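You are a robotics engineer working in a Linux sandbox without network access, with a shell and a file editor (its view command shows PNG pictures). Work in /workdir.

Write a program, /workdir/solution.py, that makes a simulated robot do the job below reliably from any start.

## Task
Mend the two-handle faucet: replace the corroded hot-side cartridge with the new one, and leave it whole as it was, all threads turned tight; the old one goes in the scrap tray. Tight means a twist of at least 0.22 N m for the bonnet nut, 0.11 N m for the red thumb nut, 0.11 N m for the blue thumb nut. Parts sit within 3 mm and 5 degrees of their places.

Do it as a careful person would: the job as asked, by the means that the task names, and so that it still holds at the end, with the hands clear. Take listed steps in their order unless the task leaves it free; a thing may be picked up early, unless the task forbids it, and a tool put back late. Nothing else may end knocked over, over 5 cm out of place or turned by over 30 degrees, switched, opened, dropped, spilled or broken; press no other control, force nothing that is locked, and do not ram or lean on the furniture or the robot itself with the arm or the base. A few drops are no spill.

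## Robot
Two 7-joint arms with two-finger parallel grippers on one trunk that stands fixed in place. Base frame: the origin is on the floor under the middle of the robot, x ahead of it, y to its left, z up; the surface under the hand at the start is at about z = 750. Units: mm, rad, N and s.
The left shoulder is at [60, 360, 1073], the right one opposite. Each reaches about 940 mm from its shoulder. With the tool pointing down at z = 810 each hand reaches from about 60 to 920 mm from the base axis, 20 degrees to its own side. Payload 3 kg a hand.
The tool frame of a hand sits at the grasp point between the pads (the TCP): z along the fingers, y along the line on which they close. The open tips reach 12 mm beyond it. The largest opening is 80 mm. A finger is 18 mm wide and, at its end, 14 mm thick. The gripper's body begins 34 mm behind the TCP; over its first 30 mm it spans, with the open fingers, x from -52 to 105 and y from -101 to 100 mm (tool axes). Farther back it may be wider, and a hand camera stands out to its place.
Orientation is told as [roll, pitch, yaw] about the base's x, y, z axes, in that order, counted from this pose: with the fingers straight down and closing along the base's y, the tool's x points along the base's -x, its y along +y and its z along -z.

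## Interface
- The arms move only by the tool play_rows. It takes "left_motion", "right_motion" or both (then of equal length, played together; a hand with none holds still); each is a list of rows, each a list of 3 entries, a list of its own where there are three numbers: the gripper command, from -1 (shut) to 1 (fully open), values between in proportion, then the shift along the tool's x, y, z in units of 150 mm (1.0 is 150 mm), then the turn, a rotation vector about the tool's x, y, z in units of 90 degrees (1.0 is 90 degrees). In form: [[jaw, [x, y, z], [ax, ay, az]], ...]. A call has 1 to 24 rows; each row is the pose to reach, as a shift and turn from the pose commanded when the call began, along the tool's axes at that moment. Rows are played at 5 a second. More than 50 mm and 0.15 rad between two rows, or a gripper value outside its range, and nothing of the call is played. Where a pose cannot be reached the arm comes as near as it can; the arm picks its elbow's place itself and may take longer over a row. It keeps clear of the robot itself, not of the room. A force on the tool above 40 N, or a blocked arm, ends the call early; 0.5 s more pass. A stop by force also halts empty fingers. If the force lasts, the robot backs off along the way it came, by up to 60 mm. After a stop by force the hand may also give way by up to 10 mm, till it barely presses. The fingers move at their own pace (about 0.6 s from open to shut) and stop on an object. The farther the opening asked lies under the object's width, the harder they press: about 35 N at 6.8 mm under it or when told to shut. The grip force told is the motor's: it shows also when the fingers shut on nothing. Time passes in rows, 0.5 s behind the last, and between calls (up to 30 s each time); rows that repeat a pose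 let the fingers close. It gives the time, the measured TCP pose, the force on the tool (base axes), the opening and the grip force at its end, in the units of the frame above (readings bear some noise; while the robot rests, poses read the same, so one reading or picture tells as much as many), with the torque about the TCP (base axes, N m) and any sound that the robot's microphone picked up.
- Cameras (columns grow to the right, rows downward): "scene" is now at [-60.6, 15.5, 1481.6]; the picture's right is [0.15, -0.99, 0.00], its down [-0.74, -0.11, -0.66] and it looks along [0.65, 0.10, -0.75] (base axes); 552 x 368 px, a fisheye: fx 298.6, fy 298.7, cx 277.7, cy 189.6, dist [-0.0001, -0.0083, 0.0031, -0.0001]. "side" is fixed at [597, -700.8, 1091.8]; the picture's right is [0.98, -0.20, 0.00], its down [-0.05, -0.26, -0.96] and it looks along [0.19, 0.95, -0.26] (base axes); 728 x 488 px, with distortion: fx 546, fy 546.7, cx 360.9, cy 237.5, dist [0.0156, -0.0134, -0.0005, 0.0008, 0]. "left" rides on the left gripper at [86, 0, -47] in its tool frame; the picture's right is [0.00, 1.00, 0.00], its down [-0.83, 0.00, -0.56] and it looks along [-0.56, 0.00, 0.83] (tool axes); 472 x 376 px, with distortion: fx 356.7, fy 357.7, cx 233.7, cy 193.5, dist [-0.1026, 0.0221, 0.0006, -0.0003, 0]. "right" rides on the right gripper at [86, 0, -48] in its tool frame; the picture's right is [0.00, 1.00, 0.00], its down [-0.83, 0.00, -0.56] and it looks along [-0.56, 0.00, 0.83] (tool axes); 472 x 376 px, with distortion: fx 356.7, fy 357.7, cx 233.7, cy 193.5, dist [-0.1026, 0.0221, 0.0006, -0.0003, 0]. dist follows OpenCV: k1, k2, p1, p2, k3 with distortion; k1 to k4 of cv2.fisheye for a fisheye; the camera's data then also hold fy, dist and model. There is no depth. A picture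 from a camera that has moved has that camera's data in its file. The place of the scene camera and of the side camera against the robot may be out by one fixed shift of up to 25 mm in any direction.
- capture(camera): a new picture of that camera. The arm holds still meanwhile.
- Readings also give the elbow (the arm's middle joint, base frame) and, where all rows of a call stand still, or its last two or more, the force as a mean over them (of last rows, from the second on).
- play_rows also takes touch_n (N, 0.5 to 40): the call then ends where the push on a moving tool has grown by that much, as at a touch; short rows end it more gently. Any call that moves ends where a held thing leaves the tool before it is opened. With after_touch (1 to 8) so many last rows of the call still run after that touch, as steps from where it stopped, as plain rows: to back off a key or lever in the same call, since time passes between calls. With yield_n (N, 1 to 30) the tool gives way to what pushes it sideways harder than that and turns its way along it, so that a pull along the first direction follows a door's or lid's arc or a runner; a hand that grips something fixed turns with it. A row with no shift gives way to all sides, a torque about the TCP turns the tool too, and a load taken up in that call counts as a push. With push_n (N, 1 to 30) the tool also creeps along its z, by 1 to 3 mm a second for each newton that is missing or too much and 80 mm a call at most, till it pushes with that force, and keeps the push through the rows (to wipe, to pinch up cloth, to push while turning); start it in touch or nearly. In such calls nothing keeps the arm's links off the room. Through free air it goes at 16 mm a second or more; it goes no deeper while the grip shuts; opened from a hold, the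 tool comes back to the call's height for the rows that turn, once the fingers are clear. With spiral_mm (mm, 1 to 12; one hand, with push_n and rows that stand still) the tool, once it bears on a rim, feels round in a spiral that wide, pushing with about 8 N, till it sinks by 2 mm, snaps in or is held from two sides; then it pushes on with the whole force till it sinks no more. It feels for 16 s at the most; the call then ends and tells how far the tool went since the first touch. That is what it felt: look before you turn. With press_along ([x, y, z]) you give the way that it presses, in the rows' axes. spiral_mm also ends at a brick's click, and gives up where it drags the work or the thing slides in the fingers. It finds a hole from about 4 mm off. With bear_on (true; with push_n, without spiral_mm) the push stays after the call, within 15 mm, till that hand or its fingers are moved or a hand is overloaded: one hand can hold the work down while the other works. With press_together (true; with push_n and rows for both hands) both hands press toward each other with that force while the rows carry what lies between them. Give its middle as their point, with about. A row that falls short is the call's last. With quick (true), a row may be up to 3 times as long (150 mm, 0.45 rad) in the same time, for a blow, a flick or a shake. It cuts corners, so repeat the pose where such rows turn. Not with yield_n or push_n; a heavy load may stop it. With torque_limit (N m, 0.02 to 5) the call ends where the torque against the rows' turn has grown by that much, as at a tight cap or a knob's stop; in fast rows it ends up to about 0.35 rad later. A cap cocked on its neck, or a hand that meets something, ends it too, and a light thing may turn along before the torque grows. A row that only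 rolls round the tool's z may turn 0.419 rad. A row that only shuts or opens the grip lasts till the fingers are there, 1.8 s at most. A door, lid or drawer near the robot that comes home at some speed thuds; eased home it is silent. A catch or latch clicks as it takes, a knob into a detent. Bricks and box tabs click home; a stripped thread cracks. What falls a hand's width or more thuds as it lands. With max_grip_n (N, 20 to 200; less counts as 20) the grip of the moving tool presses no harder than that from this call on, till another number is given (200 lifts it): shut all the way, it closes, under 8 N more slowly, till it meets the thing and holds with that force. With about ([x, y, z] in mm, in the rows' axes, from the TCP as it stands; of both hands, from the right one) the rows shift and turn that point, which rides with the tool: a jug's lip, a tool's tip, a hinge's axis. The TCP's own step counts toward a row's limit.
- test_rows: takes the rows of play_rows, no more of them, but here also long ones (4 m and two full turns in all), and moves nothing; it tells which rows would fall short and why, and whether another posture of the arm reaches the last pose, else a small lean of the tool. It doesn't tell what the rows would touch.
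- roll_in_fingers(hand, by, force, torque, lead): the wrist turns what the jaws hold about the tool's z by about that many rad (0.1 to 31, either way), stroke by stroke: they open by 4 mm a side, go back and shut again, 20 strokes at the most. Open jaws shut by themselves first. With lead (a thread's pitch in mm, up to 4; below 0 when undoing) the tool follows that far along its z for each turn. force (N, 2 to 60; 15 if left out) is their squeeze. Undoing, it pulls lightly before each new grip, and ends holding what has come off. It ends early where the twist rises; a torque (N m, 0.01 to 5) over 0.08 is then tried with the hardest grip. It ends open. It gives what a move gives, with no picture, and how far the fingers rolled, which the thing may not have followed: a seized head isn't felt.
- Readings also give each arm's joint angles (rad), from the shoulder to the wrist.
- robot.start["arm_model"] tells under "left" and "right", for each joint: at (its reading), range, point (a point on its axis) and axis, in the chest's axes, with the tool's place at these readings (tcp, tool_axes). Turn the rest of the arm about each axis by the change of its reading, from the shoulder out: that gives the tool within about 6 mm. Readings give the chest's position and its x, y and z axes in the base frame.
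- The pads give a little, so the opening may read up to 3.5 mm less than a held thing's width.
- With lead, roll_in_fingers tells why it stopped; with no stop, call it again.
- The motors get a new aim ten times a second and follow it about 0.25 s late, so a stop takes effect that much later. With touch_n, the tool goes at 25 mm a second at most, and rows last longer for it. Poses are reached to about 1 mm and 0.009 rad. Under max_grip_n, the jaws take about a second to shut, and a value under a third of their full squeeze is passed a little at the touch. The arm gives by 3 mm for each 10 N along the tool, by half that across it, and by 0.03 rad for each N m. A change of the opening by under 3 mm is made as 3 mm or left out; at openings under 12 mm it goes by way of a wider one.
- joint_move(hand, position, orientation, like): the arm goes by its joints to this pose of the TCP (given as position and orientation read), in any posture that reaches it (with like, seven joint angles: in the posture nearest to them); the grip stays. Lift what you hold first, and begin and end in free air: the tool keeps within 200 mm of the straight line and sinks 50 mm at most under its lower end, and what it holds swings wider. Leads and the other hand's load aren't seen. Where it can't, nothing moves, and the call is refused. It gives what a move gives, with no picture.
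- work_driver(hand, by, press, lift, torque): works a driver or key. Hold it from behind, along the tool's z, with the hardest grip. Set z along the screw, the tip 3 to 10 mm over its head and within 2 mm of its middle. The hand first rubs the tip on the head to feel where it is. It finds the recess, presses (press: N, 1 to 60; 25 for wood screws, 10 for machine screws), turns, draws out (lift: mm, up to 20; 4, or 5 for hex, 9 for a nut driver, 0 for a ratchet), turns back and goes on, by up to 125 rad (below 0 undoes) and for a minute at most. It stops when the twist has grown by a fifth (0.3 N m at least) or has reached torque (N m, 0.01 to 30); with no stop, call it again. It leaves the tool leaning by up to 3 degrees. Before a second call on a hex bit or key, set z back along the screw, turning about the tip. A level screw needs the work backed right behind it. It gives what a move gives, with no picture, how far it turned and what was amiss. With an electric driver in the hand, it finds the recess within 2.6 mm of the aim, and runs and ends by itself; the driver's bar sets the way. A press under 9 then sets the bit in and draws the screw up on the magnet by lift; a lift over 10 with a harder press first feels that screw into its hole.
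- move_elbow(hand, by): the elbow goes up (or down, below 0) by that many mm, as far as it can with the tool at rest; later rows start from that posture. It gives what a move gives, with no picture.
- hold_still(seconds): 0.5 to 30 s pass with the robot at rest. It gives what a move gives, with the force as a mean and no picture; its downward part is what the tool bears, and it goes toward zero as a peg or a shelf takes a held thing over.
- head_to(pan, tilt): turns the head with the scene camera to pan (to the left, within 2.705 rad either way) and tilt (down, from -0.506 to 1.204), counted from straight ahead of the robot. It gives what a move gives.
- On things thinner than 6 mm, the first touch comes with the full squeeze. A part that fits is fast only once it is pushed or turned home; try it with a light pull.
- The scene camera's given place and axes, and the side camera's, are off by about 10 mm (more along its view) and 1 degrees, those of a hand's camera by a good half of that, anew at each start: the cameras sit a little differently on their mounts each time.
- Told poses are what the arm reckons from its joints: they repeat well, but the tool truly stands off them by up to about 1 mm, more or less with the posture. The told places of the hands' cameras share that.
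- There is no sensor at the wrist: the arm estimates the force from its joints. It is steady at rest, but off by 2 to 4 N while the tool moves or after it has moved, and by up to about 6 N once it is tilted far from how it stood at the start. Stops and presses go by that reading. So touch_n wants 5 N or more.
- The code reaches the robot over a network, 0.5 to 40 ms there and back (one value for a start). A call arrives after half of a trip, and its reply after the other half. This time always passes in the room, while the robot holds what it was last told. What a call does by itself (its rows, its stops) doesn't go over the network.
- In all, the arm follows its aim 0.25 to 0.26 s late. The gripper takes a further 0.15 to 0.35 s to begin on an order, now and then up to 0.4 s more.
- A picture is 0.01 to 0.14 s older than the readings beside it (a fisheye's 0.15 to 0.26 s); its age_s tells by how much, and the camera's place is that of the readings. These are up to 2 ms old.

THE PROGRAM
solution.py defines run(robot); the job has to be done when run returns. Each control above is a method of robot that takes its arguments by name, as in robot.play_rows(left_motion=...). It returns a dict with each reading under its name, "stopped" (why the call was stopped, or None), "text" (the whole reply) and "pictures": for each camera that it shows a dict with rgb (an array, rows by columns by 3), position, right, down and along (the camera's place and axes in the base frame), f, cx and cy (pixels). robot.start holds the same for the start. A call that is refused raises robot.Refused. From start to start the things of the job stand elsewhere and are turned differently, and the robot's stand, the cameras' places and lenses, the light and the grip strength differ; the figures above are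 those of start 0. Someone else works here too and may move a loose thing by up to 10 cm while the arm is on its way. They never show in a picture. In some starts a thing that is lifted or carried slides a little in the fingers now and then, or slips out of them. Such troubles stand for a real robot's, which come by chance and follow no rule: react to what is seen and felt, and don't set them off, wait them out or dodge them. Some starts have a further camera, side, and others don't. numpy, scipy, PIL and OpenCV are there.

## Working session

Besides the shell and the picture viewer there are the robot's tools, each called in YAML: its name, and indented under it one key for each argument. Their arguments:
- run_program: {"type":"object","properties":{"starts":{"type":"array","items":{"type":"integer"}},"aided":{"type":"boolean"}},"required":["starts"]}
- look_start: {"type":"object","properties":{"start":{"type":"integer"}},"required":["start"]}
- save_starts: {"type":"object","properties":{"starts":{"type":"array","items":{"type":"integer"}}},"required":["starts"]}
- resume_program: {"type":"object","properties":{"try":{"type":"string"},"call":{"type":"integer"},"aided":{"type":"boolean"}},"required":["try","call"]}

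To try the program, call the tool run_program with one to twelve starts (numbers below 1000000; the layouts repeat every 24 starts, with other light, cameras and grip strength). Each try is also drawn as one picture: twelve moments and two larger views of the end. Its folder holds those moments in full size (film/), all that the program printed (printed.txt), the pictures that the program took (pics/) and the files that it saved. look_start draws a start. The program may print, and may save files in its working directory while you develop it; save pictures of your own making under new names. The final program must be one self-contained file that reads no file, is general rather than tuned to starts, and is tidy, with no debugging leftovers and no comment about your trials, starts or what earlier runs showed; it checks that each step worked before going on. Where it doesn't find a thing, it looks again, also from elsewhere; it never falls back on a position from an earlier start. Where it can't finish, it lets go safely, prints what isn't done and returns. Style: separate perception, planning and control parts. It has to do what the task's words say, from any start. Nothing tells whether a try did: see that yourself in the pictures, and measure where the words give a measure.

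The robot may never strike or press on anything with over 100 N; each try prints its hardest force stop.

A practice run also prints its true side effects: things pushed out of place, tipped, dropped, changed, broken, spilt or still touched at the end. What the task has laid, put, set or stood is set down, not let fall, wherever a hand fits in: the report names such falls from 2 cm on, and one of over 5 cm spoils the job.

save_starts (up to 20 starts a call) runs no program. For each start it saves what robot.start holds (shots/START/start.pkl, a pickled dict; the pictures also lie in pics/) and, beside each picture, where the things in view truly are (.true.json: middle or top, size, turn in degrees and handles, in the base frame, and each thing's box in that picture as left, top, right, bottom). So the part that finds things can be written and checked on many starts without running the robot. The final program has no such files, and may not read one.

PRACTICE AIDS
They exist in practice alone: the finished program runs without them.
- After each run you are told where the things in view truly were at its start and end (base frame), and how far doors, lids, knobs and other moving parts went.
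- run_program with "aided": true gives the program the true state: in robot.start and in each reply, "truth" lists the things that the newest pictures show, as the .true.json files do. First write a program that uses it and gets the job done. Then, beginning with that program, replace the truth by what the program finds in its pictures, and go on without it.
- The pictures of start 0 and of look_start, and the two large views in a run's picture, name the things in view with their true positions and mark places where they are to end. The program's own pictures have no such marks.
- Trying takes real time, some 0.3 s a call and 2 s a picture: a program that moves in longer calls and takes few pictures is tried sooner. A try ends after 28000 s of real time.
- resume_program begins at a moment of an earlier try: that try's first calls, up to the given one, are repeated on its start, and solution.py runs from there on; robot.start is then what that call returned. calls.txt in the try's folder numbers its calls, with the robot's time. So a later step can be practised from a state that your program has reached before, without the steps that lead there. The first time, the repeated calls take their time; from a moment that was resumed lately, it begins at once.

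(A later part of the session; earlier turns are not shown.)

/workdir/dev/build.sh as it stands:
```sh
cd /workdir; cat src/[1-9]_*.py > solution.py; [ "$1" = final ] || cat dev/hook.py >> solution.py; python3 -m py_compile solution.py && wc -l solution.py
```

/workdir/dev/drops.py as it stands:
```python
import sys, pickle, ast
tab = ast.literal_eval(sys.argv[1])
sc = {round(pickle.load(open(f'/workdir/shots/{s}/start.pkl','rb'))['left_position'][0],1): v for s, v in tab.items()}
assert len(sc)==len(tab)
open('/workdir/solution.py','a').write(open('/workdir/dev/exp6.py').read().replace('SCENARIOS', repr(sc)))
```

```bash
cd /workdir; cat src/4_control.py src/5_scout.py
```

```text
# ======================================================================================
# Control
# ======================================================================================

LIGHT_GRIP, FIRM_GRIP, FULL_GRIP = 20.0, 30.0, 200.0
TOUCH = 6.0
REACH = 785.0       # from the shoulder, with the fingers pointing down


class Arm:
    """One arm with its gripper and its camera."""

    def __init__(self, robot, side, bench):
        self.robot, self.side, self.bench = robot, side, bench
        self.outward = 1 if side == "left" else -1
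        self.shoulder = np.array([60.0, 360.0 * self.outward, 1073.0])
        self.mount = np.zeros(6)
        self.held = None
        self.jaw = 1.0
        self.pose = Pose(np.zeros(3), 0.0)
        self._read(robot.start)
        self._take_up_reading()

    # ---- readings ----

    def _read(self, reply):
        self.tcp = np.array(reply[f"{self.side}_position"])
        turn = Rotation.from_euler("xyz", reply[f"{self.side}_orientation"])
        self.axes = turn.as_matrix() @ np.diag([-1.0, 1.0, -1.0])
        self.gap = reply[f"{self.side}_finger_gap"]

    def _turned_from(self, pose):
        return (bearing(np.cross(self.axes[:, 1], UP)) - pose.yaw + 180) % 360 - 180

    def _take_up_reading(self):
        """Goes on from where the arm is, after it has not gone where it was told."""
        self.commanded = (self.tcp, self.axes)
        tilt = np.degrees(np.arcsin(self.axes[2, 0]))
        self.pose = replace(self.pose, yaw=self.pose.yaw + self._turned_from(self.pose),
                            tilt=tilt if abs(tilt) > 1 else 0.0)
        self.pose = self.pose.moved(self.tcp - self.pose.tcp)

    @property
    def point(self):
        """Where the pose's point really is."""
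        return self.pose.point + self.tcp - self.pose.tcp

    def look(self):
        return View(self.robot.capture(camera=self.side)["pictures"][self.side], self.mount)

    # ---- reach ----

    def facing(self, point, roll=0.0):
        """The yaw at which the wrist is rolled outward by that much."""
        return bearing(point - self.shoulder) + self.outward * roll

    def yaw_range(self, point, beyond=0.0):
        return sorted((self.facing(point, -180 - beyond), self.facing(point, 90 + beyond)))

    def overreach(self, point):
        return np.linalg.norm((point - self.shoulder)[:2]) - REACH

    def drawn_in(self, pose):
        """The pose, pulled toward the shoulder as far as it is out of reach."""
        wrist = pose.tcp - 210 * pose.axes[:, 2]
        return pose.moved(-max(self.overreach(wrist), 0) * heading(self.facing(wrist)))

    def reaches(self, pose):
        poses = self.bench.route(self.pose, pose, self.held, self.drawn_in)
        rows = self._rows(poses[::len(poses) // 23 + 1] + [pose])
        return "fall short" not in self.robot.test_rows(**rows)["text"]

    # ---- moves ----

    def _rows(self, poses):
        tcp, axes = self.commanded
        rows, turn = [], np.zeros(3)
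        for pose in poses:
            short_way = Rotation.from_matrix(axes.T @ pose.axes).as_rotvec() / (np.pi / 2)
            wraps = np.linalg.norm(short_way - turn) > 2
            turn = short_way * (1 - 4 / np.linalg.norm(short_way)) if wraps else short_way
            rows.append([self.jaw, ((pose.tcp - tcp) @ axes / 150).tolist(), turn.tolist()])
        return {f"{self.side}_motion": rows}

    def _play(self, poses, **options):
        """Plays the poses as rows. Gives False if a touch has ended them."""
        for first in range(0, len(poses), 24):
            some, start, (tcp, _) = poses[first:first + 24], self.pose, self.commanded
            reply = self.robot.play_rows(**self._rows(some), **options)
            self._read(reply)
            self.pose, self.commanded = some[-1], (some[-1].tcp, some[-1].axes)
            stopped = reply["stopped"] or ""
            if "touch_n" in options and "as much as was asked" in stopped:
                way = self.pose.tcp - tcp
                self.pose = self.pose.moved((np.clip((self.tcp - tcp) @ way / (way @ way), 0, 1) - 1) * way)
                self.commanded = (self.pose.tcp, self.pose.axes)
                self._check_hold()
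                return False
            if stopped or "out of reach" in reply["text"]:
                self.pose = min([start, *some], key=lambda pose: np.linalg.norm(pose.tcp - self.tcp)
                                + abs(self._turned_from(pose)))
                self._take_up_reading()
                self._check_hold(stopped)
                raise Trouble(stopped or f"the {self.side} arm cannot reach that far")
            self._check_hold()
            if self.jaw > -1:
                self.trim(0.25)
        return True

    def go(self, pose, step=25.0):
        self._play(path(self.pose, pose, step))

    def travel(self, pose):
        self._play(self.bench.route(self.pose, pose, self.held, self.drawn_in))

    def back_off(self):
        """Takes the empty hand straight up, over everything."""
        rise = self.bench.headroom(self.pose, None)
        if rise > 1:
            self.go(self.pose.moved(rise * UP), step=20)

    def rest(self):
        """Takes the hand up and back, out of the way."""
        self.back_off()
        self.go(Pose(np.array([430.0, 460.0 * self.outward, self.bench.table + 340]), 0.0), step=35)

    def trim(self, share=1.0):
        """In free air: makes up, in the following moves, for how far the hand stands off its aim."""
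        tcp, axes = self.commanded
        turn = Rotation.from_matrix(axes.T @ self.axes).as_rotvec()
        self.commanded = (tcp + share * (self.tcp - tcp), axes @ Rotation.from_rotvec(0.25 * turn).as_matrix())

    def feel(self, z, force=TOUCH):
        """Goes slowly down to z. Gives False if it meets something on the way."""
        return self._play(path(self.pose, self.pose.at(z), 2.5), touch_n=force)

    def sink(self, z, beyond=0.0):
        """Goes down till it bears, to `beyond` under z at most. Gives how far over z it has come to rest."""
        for force in (TOUCH, TOUCH + 2, TOUCH + 2):
            before = self.point[2]
            if self.feel(z - beyond, force) or self.point[2] < z + 1.5 or self.point[2] > before - 1:
                break
        rest = self.point[2]
        if rest > self.pose.point[2] + 2:
            self.go(self.pose.at(rest))
        return rest - z

    def drag(self, start, end):
        """Bears with the shut fingertips on what lies under the start, and draws it toward the end."""
        self.set_opening(0)
        self.travel(start.moved(10 * UP))
        if not self.feel(start.point[2] - 12):
            self.go(self.pose.moved(-2 * UP))
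            self.go(end.at(self.pose.point[2]), step=3)
        self.back_off()

    def spiral_in(self):
        """Presses the held part down and feels round for the hole."""
        reply = self.robot.play_rows(**{f"{self.side}_motion": [[self.jaw, [0, 0, 0], [0, 0, 0]]] * 3},
                                     push_n=8, spiral_mm=4, press_along=(-UP @ self.axes).tolist())
        self._read(reply)
        self._take_up_reading()
        self._check_hold(reply["stopped"] or "")

    # ---- the fingers ----

    def set_opening(self, width):
        """The fingers go to this opening during the next move."""
        self.held = None
        self.jaw = float(np.clip(width / 40 - 1, -1, 1))

    def open(self, width):
        self.set_opening(width)
        self._play([self.pose])

    def let_go(self):
        if self.held:
            self.open(self.held.opening)
        self.back_off()

    def grip(self, grasp, force=LIGHT_GRIP):
        """Shuts the fingers on the part; from then on the hand works about the part's foot."""
        self.jaw = -1.0
        self._play([self.pose], max_grip_n=force)
        if not min(grasp.width, grasp.part.width) - 2.5 < self.gap < grasp.width + 2.5:
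            self.open(grasp.opening)
            raise Trouble(f"the {grasp.part.name} is not between the fingers")
        offset = (grasp.pose.point - self.tcp) @ self.pose.axes
        offset[1] = grasp.pose.offset[1]
        self.pose = self.pose.by(offset)
        self.held = replace(grasp, pose=self.pose)

    def _check_hold(self, stopped=""):
        held = self.held
        if held and ("left the tool" in stopped or self.gap < 0.4 * held.width):
            if not self.bench.on_faucet(held.part):
                self.bench.lies[held.part] = Lie.upright(held.part.shape, self.bench.floor_under(self.tcp))
                self.bench.astray.add(held.part)
            self.open(held.opening)
            raise Trouble(f"the {held.part.name} has slipped out of the fingers")

    def pulls_free(self):
        """Whether the held part follows a light pull upward."""
        start = self.pose
        for _ in range(2):
            before = self.tcp[2]
            self.go(self.pose.moved(3.0 * UP))
            if self.tcp[2] - before < 1.6:
                self.go(start)
                return False
        return True

    def turn(self, yaw, pitch):
        """Turns the held nut to this yaw, following its thread."""
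        self.go(replace(self.pose.moved(pitch * (yaw - self.pose.yaw) / 360 * UP), yaw=yaw))

    def stroke(self, yaw, pitch):
        """Turns the held nut to this yaw. Gives False if the pads slip round it instead.

        While the pads slip from one flat of the nut to the next, the opening swells and shrinks.
        """
        start = self.pose.yaw
        gaps = []
        for angle in np.arange(4.0, 5.0 + 360 / self.held.part.flats, 7.5):
            self.turn(start + np.sign(yaw - start) * angle, pitch)
            gaps.append(self.gap)
        slips = np.ptp(gaps) > 0.013 * self.held.width and np.diff(gaps).max() > 0
        if not slips:
            self.turn(yaw, pitch)
        return not slips


# ======================================================================================
# Looking about: perception with the arm's help
# ======================================================================================

ATTEMPTS = 8
FOUND, SURE = 0.45, 0.52            # the edge support of a shape that is found, and of one beyond doubt
VIEW_HEIGHT = FAUCET_HEIGHT + 27    # the hand's least height over the table for a picture


class Scout:
    """Takes an arm's camera to the things, and notes on the bench where they are."""

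    def __init__(self, arm):
        self.arm, self.bench = arm, arm.bench
        self.calibrated = False

    # ---- views ----

    def view_of(self, target, yaw, tilt=0.0, higher=0.0):
        z = max(self.bench.table + VIEW_HEIGHT, target[2] + 65) + higher
        self.arm.travel(self.arm.drawn_in(viewpoint(target, yaw, tilt, z)))
        return self.arm.look()

    def views_around(self, place):
        """Wide views of the place and of what is around it."""
        for shift in ((0, 0, 0), (-90, 0, 0), (0, 100, 0), (0, -100, 0), (70, 0, 0)):
            yield self.view_of(place + shift, self.arm.facing(place), higher=70)

    def views_from_all_sides(self, place, higher=0.0):
        yaws = [self.arm.facing(place, roll) for roll in (80, 0, -85, -170)]
        yaws.sort(reverse=bool(self.arm.pose.yaw > np.mean(yaws)))
        return [self.view_of(place, yaw, higher=higher) for yaw in yaws]

    def match(self, shape, guess, span, yaw, tilt=0.0):
        """The foot of an upright shape near the guess, and its support, from a view right over it."""
        return best_match(self.view_of(guess + shape.height * UP, yaw, tilt), shape, guess, span)

    # ---- calibration ----

    def calibrate(self, shape, foot, foot_height):
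        """Calibrates the camera on an upright thing. `foot_height` is a function of its place."""
        arm, calibration = self.arm, Calibration(shape, foot)
        arm.set_opening(80)
        for roll, higher, aside in ((10, 52, 40), (10, 52, -40), (95, 52, 0), (95, 0, 0),
                                    (-85, 0, 0), (-85, 52, 0), (-170, 17, 0)):
            yaw = arm.facing(foot, roll)
            point = at_height(calibration.foot, self.bench.table + VIEW_HEIGHT + higher)
            arm.travel(Pose(point + aside * heading(yaw + 90), yaw))
            arm.mount = calibration.mount
            calibration.add(arm.look())
        if len(calibration.sightings) < 6 or calibration.finish(foot_height(calibration.foot)) > 1.2:
            raise Trouble(f"the views of the {arm.side} camera disagree")
        arm.mount, self.calibrated = calibration.mount, True
        return calibration.foot

    def feel_top(self, foot):
        """The height of the red thumb nut's top, felt with the shut fingers."""
        arm, top = self.arm, self.bench.table + FAUCET_HEIGHT
        arm.set_opening(0)
        arm.travel(Pose(at_height(foot, top + 26), arm.pose.yaw))
        heights = []
        for _ in range(ATTEMPTS):
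            if not arm.feel(top - 10):
                heights.append(arm.tcp[2] - SHUT_TIPS)
            arm.go(arm.pose.moved(6 * UP))
            if len(heights) > 1 and abs(heights[-1] - heights[-2]) < 0.7:
                arm.back_off()
                return np.mean(heights[-2:])
        raise Trouble("the top of the red thumb nut cannot be felt")

    # ---- the faucet and the vessels ----

    def find_faucet(self, first_pictures):
        """Finds the red thumb nut, calibrates the camera on it and feels how high it stands."""
        arm, bench = self.arm, self.bench

        def views():
            yield from (View(picture, np.zeros(6)) for picture in first_pictures)
            for y in (200.0, 0.0, 400.0):
                arm.travel(Pose(np.array([520.0, y, bench.table + 330]), 0.0))
                yield arm.look()

        def nut_level(foot):
            bench.table = self.feel_top(foot) - FAUCET_HEIGHT
            return bench.table + RED_NUT.level

        for view in views():
            foot = spot_thumb_nut(view, RED_NUT, bench.table)
            if foot is not None:
                bench.hot = self.calibrate(RED_NUT.standing, foot, nut_level)
                return self.find_cold_side()
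        raise Trouble("the red thumb nut is nowhere to be seen")

    def find_cold_side(self):
        bench = self.bench
        for view in self.views_around(bench.hot + 0.6 * HANDLES_APART * heading(-90)):
            blue = spot_thumb_nut(view, BLUE_NUT, bench.table)
            if blue is not None and abs(np.hypot(*(blue - bench.hot)[:2]) - HANDLES_APART) < 8:
                bench.cold = bench.hot + HANDLES_APART * heading(bearing(blue - bench.hot))
                return
        raise Trouble("the cold side is nowhere to be seen")

    def find_fitted(self, part, yaw, tilt):
        """Finds a side of the faucet anew, by its topmost part, from where the hand will work."""
        bench = self.bench
        seat = bench.seat(part)
        wide = (best_match(view, part.fitted, seat, 120) for view in self.views_around(seat))
        for guess, support in chain([(seat, 1.0)], wide):
            if support > FOUND:
                foot, support = self.match(part.fitted, guess, 8, yaw, tilt)
            if support > FOUND:
                break
        else:
            raise Trouble(f"the {part.name} is not to be seen on the faucet")
        if part is BLUE_NUT:
            bench.cold = foot
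        else:
            bench.hot = foot
            if np.linalg.norm(foot - seat) > 8:
                self.find_cold_side()

    def find_vessel(self, vessel, guess):
        """Notes where the vessel is, and gives the middle of its floor."""
        bench = self.bench
        for view in self.views_around(guess):
            middle, yaw, whole = spot_vessel(view, vessel, bench.table)
            if middle is not None and not whole:
                view = self.view_of(middle, self.arm.pose.yaw, higher=70)
                middle, yaw, whole = spot_vessel(view, vessel, bench.table)
            if whole:
                bench.vessels[vessel] = Block(middle, middle[2], 0, yaw, (vessel.side / 2,) * 2)
                return middle
        raise Trouble(f"the {vessel.name} is nowhere to be seen")

    # ---- the loose parts ----

    def locate(self, part, yaw=None, tilt=0.0):
        """Finds a loose part anew: with one look if it stands where it stood, or else by a search."""
        bench, lie = self.bench, self.bench.lies[part]
        if part not in bench.astray and lie.stands:
            yaw = self.arm.facing(lie.middle) if yaw is None else yaw
            foot, support = self.match(part.standing, lie.foot, 15, yaw, tilt)
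            if support > FOUND:
                bench.lies[part] = Lie.upright(part.shape, foot)
                return
        bench.astray.add(part)
        bench.lies[part] = bench.settled(self.search(part))
        bench.astray.remove(part)

    def search(self, part):
        """The lie of a part that may lie anyhow. It looks where the part was, then farther off."""
        bench, allowed = self.bench, partial(self.bench.could_lie, part)
        best = (None, FOUND)
        for place in bench.search_places(bench.lies[part].middle):
            lie, _ = best_lie(self.views_from_all_sides(place, higher=50), part, bench.patches(place), allowed)
            if lie:
                floor = at_height(lie.middle, lie.points[:, 2].min())
                closer = best_lie(self.views_from_all_sides(lie.middle), part, [floor], allowed)
                best = max(best, closer, key=lambda pair: pair[1])
            if best[1] > SURE:
                break
        if not best[0]:
            raise Trouble(f"the {part.name} is nowhere to be seen")
        return best[0]

    def take_stock(self, part):
        """After a mishap with the part: looks whether it has fallen onto its place, and where the others are."""
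        bench = self.bench
        if part in bench.astray:
            self.arm.set_opening(80)
            bench.slack[part] = part.thread
            if self.match(part.standing, bench.seat(part), 4, bench.work_yaw(part), part.tilt)[1] > SURE:
                bench.note_fitted(part)
            for other in [other for other in bench.lies if other is not part]:
                self.locate(other)
```

```bash
cd /workdir; cat src/6_fitter.py src/7_job.py; cat dev/exp6.py; cat dev/lg.sh
```

```text
# ======================================================================================
# Handling the parts
# ======================================================================================

class Fitter:
    """Does the handwork with one arm."""

    def __init__(self, arm):
        self.arm, self.bench, self.scout = arm, arm.bench, Scout(arm)

    # ---- picking up and setting down ----

    def close_on(self, grasp, force=LIGHT_GRIP):
        """Goes down round the part and grips it."""
        arm, bench, part, goal = self.arm, self.bench, grasp.part, grasp.pose
        top = max(grasp.lie(goal).points[:, 2].max(), bench.table + COVER.shape.height)
        arm.set_opening(grasp.opening)
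        arm.travel(goal.moved((top + 4 - goal.hand(grasp.opening)[:, 2].min()) * UP))
        arm.trim()
        if part in bench.lies:
            bench.astray.add(part)
        if arm.sink(goal.point[2]) > 2:
            bench.barred.append(goal)
            raise Trouble(f"something is in the way of the fingers at the {part.name}")
        arm.grip(grasp, force)
        bench.note_taken(part)

    def first_possible(self, grasps):
        open_grasps = (grasp for grasp in grasps if not self.bench.is_barred(grasp.pose))
        return next((grasp for grasp in islice(open_grasps, 60) if self.arm.reaches(grasp.pose)), None)

    def work_grasp(self, part):
        """The work grasp for a loose part, or None if it does not stand, or stands badly."""
        lie = self.bench.lies[part]
        yaws = self.arm.yaw_range(lie.foot)
        return self.first_possible(self.bench.work_grasps(part, lie.foot, *yaws)) if lie.stands else None

    def take_as_it_lies(self, part):
        """Grips the part anyhow. If it lies hemmed in, it is drawn out instead, for the next attempt."""
        arm, bench = self.arm, self.bench
        yaws = arm.yaw_range(bench.lies[part].middle, beyond=20)
        grasp = self.first_possible(bench.any_grasps(part, *yaws))
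        if not grasp:
            bench.astray.add(part)
            drag = next((drag for drag in bench.drags(part, *yaws) if arm.reaches(drag[0])), None)
            if drag:
                arm.drag(*drag)
            raise Trouble(f"the fingers could not get round the {part.name}")
        self.close_on(grasp)

    def stand_ready(self, part):
        """Sees to it that a loose part stands upright with room around it. Gives its work grasp."""
        for _ in range(ATTEMPTS):
            self.arm.set_opening(part.opening)
            grasp = None if part in self.bench.astray else self.work_grasp(part)
            self.scout.locate(part, *((grasp.pose.yaw, grasp.pose.tilt) if grasp else ()))
            grasp = self.work_grasp(part)
            if grasp:
                return grasp
            self.take_as_it_lies(part)
            self.park()
            self.bench.astray.add(part)
        raise Trouble(f"the {part.name} does not stand up")

    def pick_up(self, part):
        """Takes a loose part in its work grasp, after a last look from close by."""
        arm, bench = self.arm, self.bench
        pose = self.stand_ready(part).pose
        arm.travel(pose.moved((part.shape.height + 38 - part.grip) * UP))
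        foot, support = best_match(arm.look(), part.standing, pose.point, 6)
        if support < 0.8 * FOUND:
            bench.astray.add(part)
            raise Trouble(f"the {part.name} is no longer in its place")
        self.close_on(Grasp.for_work(part, foot, pose.yaw))

    def set_down(self, poses):
        """Lowers the held part at the first of these poses where it finds a floor, and lets go."""
        arm, bench, held = self.arm, self.bench, self.arm.held
        for pose in islice(filter(arm.reaches, poses), ATTEMPTS):
            arm.travel(pose)
            early = arm.sink(pose.point[2], beyond=12)
            lie = held.lie(pose)
            if -10 < early < SLIDE:
                bench.note_set_down(held.part, lie, doubtful=abs(early) > 3)
                return arm.let_go()
            bench.blocked.append(Block(lie.middle, bench.table + max(early, 10), 10))
        raise Trouble(f"there is no place for the {held.part.name}")

    def park(self):
        self.set_down(self.bench.parking(self.arm.held))

    def withdraw(self):
        """Sets down what the hand holds, and takes the hand out of the way."""
        held = self.arm.held
        if held and not self.bench.on_faucet(held.part):
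            self.park()
            self.bench.astray.add(held.part)
        self.arm.let_go()
        self.arm.rest()

    # ---- threads ----

    def stroke_range(self, part):
        if part.tilt:
            return self.bench.work_yaw(part) - 30, self.bench.work_yaw(part) + 30
        return self.arm.yaw_range(self.bench.seat(part))

    def regrip(self, part, yaw, force=LIGHT_GRIP):
        """Opens the fingers, swings back to this yaw and takes the nut again."""
        grasp = Grasp.for_work(part, self.bench.seat(part), yaw)
        self.arm.open(part.opening - 3)
        self.arm.go(grasp.pose)
        self.arm.grip(grasp, force)

    def unscrew(self, part):
        """Turns the held nut off its thread."""
        arm, slack = self.arm, self.bench.slack
        low, high = self.stroke_range(part)
        follows = False
        for _ in range(int((part.turns + 2) * 360 / (high - low))):
            start = arm.pose.yaw
            if follows:
                arm.turn(high, part.pitch)
            else:
                follows = arm.stroke(high, part.pitch)
            slack[part] = min(slack[part] + follows * part.pitch * (high - start) / 360, part.thread)
            if slack[part] > part.thread - 0.05 * part.pitch and arm.pulls_free():
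                return
            self.regrip(part, low, LIGHT_GRIP if follows else FULL_GRIP)
        raise Trouble(f"the {part.name} does not come off")

    def screw_on(self, part):
        """Turns the held nut down its thread, until the fingers slip round it on its seat."""
        arm, slack, force = self.arm, self.bench.slack, LIGHT_GRIP
        low, high = self.stroke_range(part)
        arm.go(arm.pose.moved(-0.7 * UP))
        for _ in range(int((part.turns + 2) * 360 / (high - low))):
            start = arm.pose.yaw
            if arm.stroke(low, part.pitch):
                slack[part] = max(slack[part] - part.pitch * (start - low) / 360, 0.0)
            elif slack[part] < 0.4 * part.pitch:
                slack[part] = 0.0
                return
            elif force == LIGHT_GRIP:
                force = FIRM_GRIP
            else:
                raise Trouble(f"the {part.name} jams on its thread")
            self.regrip(part, high, force)
        raise Trouble(f"the {part.name} does not take on its thread")

    def tighten(self, part):
        """Turns the nut on until a firm grip slips round it, which takes well over the twist asked."""
        yaw = np.mean(self.stroke_range(part))
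        for _ in range(2 * ATTEMPTS):
            self.regrip(part, yaw + 30, FIRM_GRIP)
            if not self.arm.stroke(yaw - 30, 0.0):
                return
        raise Trouble(f"the {part.name} does not get tight")

    # ---- at the faucet ----

    def grip_fitted(self, part, yaw):
        self.arm.set_opening(part.opening)
        self.scout.find_fitted(part, yaw, part.tilt)
        self.close_on(Grasp.for_work(part, self.bench.seat(part), yaw), FIRM_GRIP if part.pitch else LIGHT_GRIP)

    def insert(self, part, yaw):
        """Lowers the held part over the stem, or into the socket, until it is home."""
        arm, bench = self.arm, self.bench
        bench.slack[part] = part.thread
        seat = bench.seat(part)
        arm.travel(replace(arm.pose, point=seat, yaw=yaw))
        for z in bench.narrows():
            if z > seat[2] and arm.feel(z + 4):
                arm.trim()
        early = arm.sink(seat[2], beyond=5)
        for _ in range(2):
            if early > 1.5:
                arm.spiral_in()
                early = arm.sink(seat[2], beyond=5)
        if not -2.5 < early <= 1.5:
            raise Trouble(f"the {part.name} does not go home")
        bench.note_fitted(part)

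    def lift_off(self, part):
        """Takes the part off the faucet, if it is on it, and parks it."""
        bench = self.bench
        self.scout.take_stock(part)
        if bench.on_faucet(part):
            self.grip_fitted(part, self.stroke_range(part)[0] if part is RED_NUT else bench.work_yaw(part))
            if part.pitch:
                self.unscrew(part)
            elif not self.arm.pulls_free():
                raise Trouble(f"the {part.name} is stuck")
            bench.stack.remove(part)
            self.park()

    def take_off(self, part):
        self.lift_off(part)
        self.stand_ready(part)

    def put_on(self, part):
        """Fits the part. If an earlier attempt has left it on the faucet, it begins by taking it off."""
        bench = self.bench
        self.lift_off(part)
        yaw = self.stroke_range(part)[1] if part is RED_NUT else bench.work_yaw(part)
        self.arm.set_opening(part.opening)
        self.scout.find_fitted(bench.stack[-1], yaw, part.tilt)
        self.pick_up(part)
        self.insert(part, yaw)
        if part.pitch:
            self.screw_on(part)
            self.tighten(part)
        self.arm.let_go()
        self.scout.find_fitted(part, self.arm.pose.yaw, part.tilt)

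    def put_in(self, part, vessel):
        """Sets a loose part down in the middle of a vessel."""
        arm, bench = self.arm, self.bench
        for _ in range(ATTEMPTS):
            arm.set_opening(part.opening)
            self.scout.locate(part)
            if bench.lies_in(part, vessel):
                return
            self.take_as_it_lies(part)
            self.set_down(bench.places_in(vessel, arm.held))
        raise Trouble(f"the {part.name} does not stay in the {vessel.name}")


# ======================================================================================
# The job
# ======================================================================================

class Job:
    def __init__(self, robot):
        self.robot, self.bench = robot, Bench()
        self.left, self.right = (Fitter(Arm(robot, side, self.bench)) for side in ("left", "right"))

    def steps(self):
        off, on = (RED_NUT, HANDLE, COVER, BONNET, OLD_CARTRIDGE), (NEW_CARTRIDGE, BONNET, COVER, HANDLE)
        return [
            ("find the faucet", self.find_faucet),
            ("find the new cartridge", self.find_new_cartridge),
            *((f"take off the {part.name}", partial(self.left.take_off, part)) for part in off),
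            ("put the old cartridge in the scrap tray", self.scrap_old_cartridge),
            *((f"fit the {part.name}", partial(self.left.put_on, part)) for part in on),
            ("fit the red thumb nut", self.fit_red_nut),
            ("make sure that the blue thumb nut is tight", self.tighten_blue_nut),
        ]

    def find_faucet(self):
        self.right.arm.rest()
        self.left.scout.find_faucet([self.robot.start["pictures"][side] for side in ("left", "right")])

    def find_new_cartridge(self):
        floor = self.left.scout.find_vessel(DISH, self.bench.place(240, 0))
        self.bench.lies[NEW_CARTRIDGE] = Lie.upright(NEW_CARTRIDGE.shape, floor)
        self.left.scout.locate(NEW_CARTRIDGE)

    def scrap_old_cartridge(self):
        """The left hand has stood the old cartridge on the table; the right hand takes it from there."""
        bench, left, right, part = self.bench, self.left, self.right, OLD_CARTRIDGE

        def out_of_reach():
            return bench.on_faucet(part) or right.arm.overreach(bench.lies[part].middle) > -15

        if not right.scout.calibrated or out_of_reach():
            left.take_off(part)
            if out_of_reach():
                left.pick_up(part)
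                left.park()
                left.stand_ready(part)
        left.arm.rest()
        if not right.scout.calibrated:
            foot = bench.lies[part].foot
            bench.lies[part] = Lie.upright(part.shape, right.scout.calibrate(part.standing, foot, lambda _: foot[2]))
        right.scout.find_vessel(TRAY, bench.place(-240, 30))
        right.put_in(part, TRAY)
        right.arm.rest()
        bench.note_taken(part)

    def fit_red_nut(self):
        bench = self.bench
        self.left.put_on(RED_NUT)
        if abs(self.left.scout.feel_top(bench.hot) - bench.table - FAUCET_HEIGHT) > 1.5:
            raise Trouble("the red thumb nut stands at another height than before")

    def tighten_blue_nut(self):
        fitter, other = (self.left, self.right) if self.bench.cold[1] > 0 else (self.right, self.left)
        other.arm.rest()
        fitter.grip_fitted(BLUE_NUT, np.mean(fitter.stroke_range(BLUE_NUT)) + 30)
        fitter.tighten(BLUE_NUT)
        fitter.arm.let_go()

    def clear_hands(self):
        self.left.withdraw()
        self.right.withdraw()

    def persist(self, name, step):
        """Does the step; after a mishap it clears the hands and begins it anew. Gives whether it has worked."""
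        for attempt in range(ATTEMPTS):
            try:
                if attempt:
                    self.clear_hands()
                step()
                return True
            except (Trouble, self.robot.Refused) as trouble:
                print(f"While trying to {name}: {trouble}.")
        return False


def run(robot):
    job = Job(robot)
    steps = job.steps()
    while steps and job.persist(*steps[0]):
        steps.pop(0)
    job.persist("take the hands away", job.clear_hands)
    if steps:
        print("Not done: " + "; ".join(name for name, _ in steps) + ".")
    else:
        print("The faucet is mended and the old cartridge is in the scrap tray.")

# ---- experiment: the fingers are opened once on the way, to practise the recovery ----
_SCEN = SCENARIOS
_travel = Arm.travel
_cnt = {}
def _drop_travel(self, pose):
    sc = _SCEN.get(round(self.robot.start['left_position'][0], 1), [])
    if self.held:
        name = self.held.part.name; _cnt[name] = _cnt.get(name, 0) + 1
        for n, nth, frac in sc:
            if n == name and nth == _cnt[name]:
                if isinstance(frac, tuple): pose, frac = replace(self.pose, point=at_height(self.bench.hot, 750) + (*frac, 0)), 1.0
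                poses = self.bench.route(self.pose, pose, self.held, self.drawn_in)
                run = np.cumsum([0] + [np.hypot(*(a.point - b.point)[:2]) for a, b in zip(poses, poses[1:])])
                k = int(np.argmin(np.abs(run - frac * run[-1]) - 1e-6 * np.arange(len(run))))
                self._play(poses[:k + 1])
                _log('DROP', name, self.point)
                for jaw in (self.held.width / 40 - 1 + 0.2, -1.0):
                    r = self.robot.play_rows(**{f"{self.side}_motion": [[jaw, [0, 0, 0], [0, 0, 0]]]})
                self._read(r); self._take_up_reading(); self._check_hold("left the tool")
    _travel(self, pose)
Arm.travel = _drop_travel
# usage: lg.sh run start  -> filtered log
sed -E 's/ ?(left|right) joints allow a turn[^]]*\]//' /workdir/runs/$1_start$2/printed.txt | grep -vE '^ *$|! play_rows *$|^ +(File|~|job|self|arm|try|raise)|Traceback' | sed -E 's/ +/ /g' | cut -c1-${3:-200}
```

```bash
cd /workdir; bash dev/build.sh; python3 dev/drops.py "{72:[('red thumb nut',1,(-75,0))],73:[('handle',2,(-80,0))],74:[('bonnet nut',1,(-75,-30))],75:[('trim cover',2,(-85,0))],76:[('old cartridge',1,(-70,0))],77:[('new cartridge',1,0.5)],78:[('bonnet nut',2,(-20,75))],79:[('red thumb nut',2,0.6)],80:[('old cartridge',2,0.8)],81:[('handle',1,0.3)],82:[('trim cover',1,0.3)],83:[('new cartridge',1,(-70,20))]}"; tail -22 solution.py | head -5
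```

```text
1719 solution.py

# ---- experiment: the fingers are opened once on the way, to practise the recovery ----
_SCEN = {607.1: [('red thumb nut', 1, (-75, 0))], 584.0: [('handle', 2, (-80, 0))], 575.3: [('bonnet nut', 1, (-75, -30))], 480.8: [('trim cover', 2, (-85, 0))], 460.8: [('old cartridge', 1, (-70, 0))], 562.3: [('new cartridge', 1, 0.5)], 524.4: [('bonnet nut', 2, (-20, 75))], 537.6: [('red thumb nut', 2, 0.6)], 643.9: [('old cartridge', 2, 0.8)], 478.9: [('handle', 1, 0.3)], 633.6: [('trim cover', 1, 0.3)], 507.5: [('new cartridge', 1, (-70, 20))]}
_travel = Arm.travel
_cnt = {}
```

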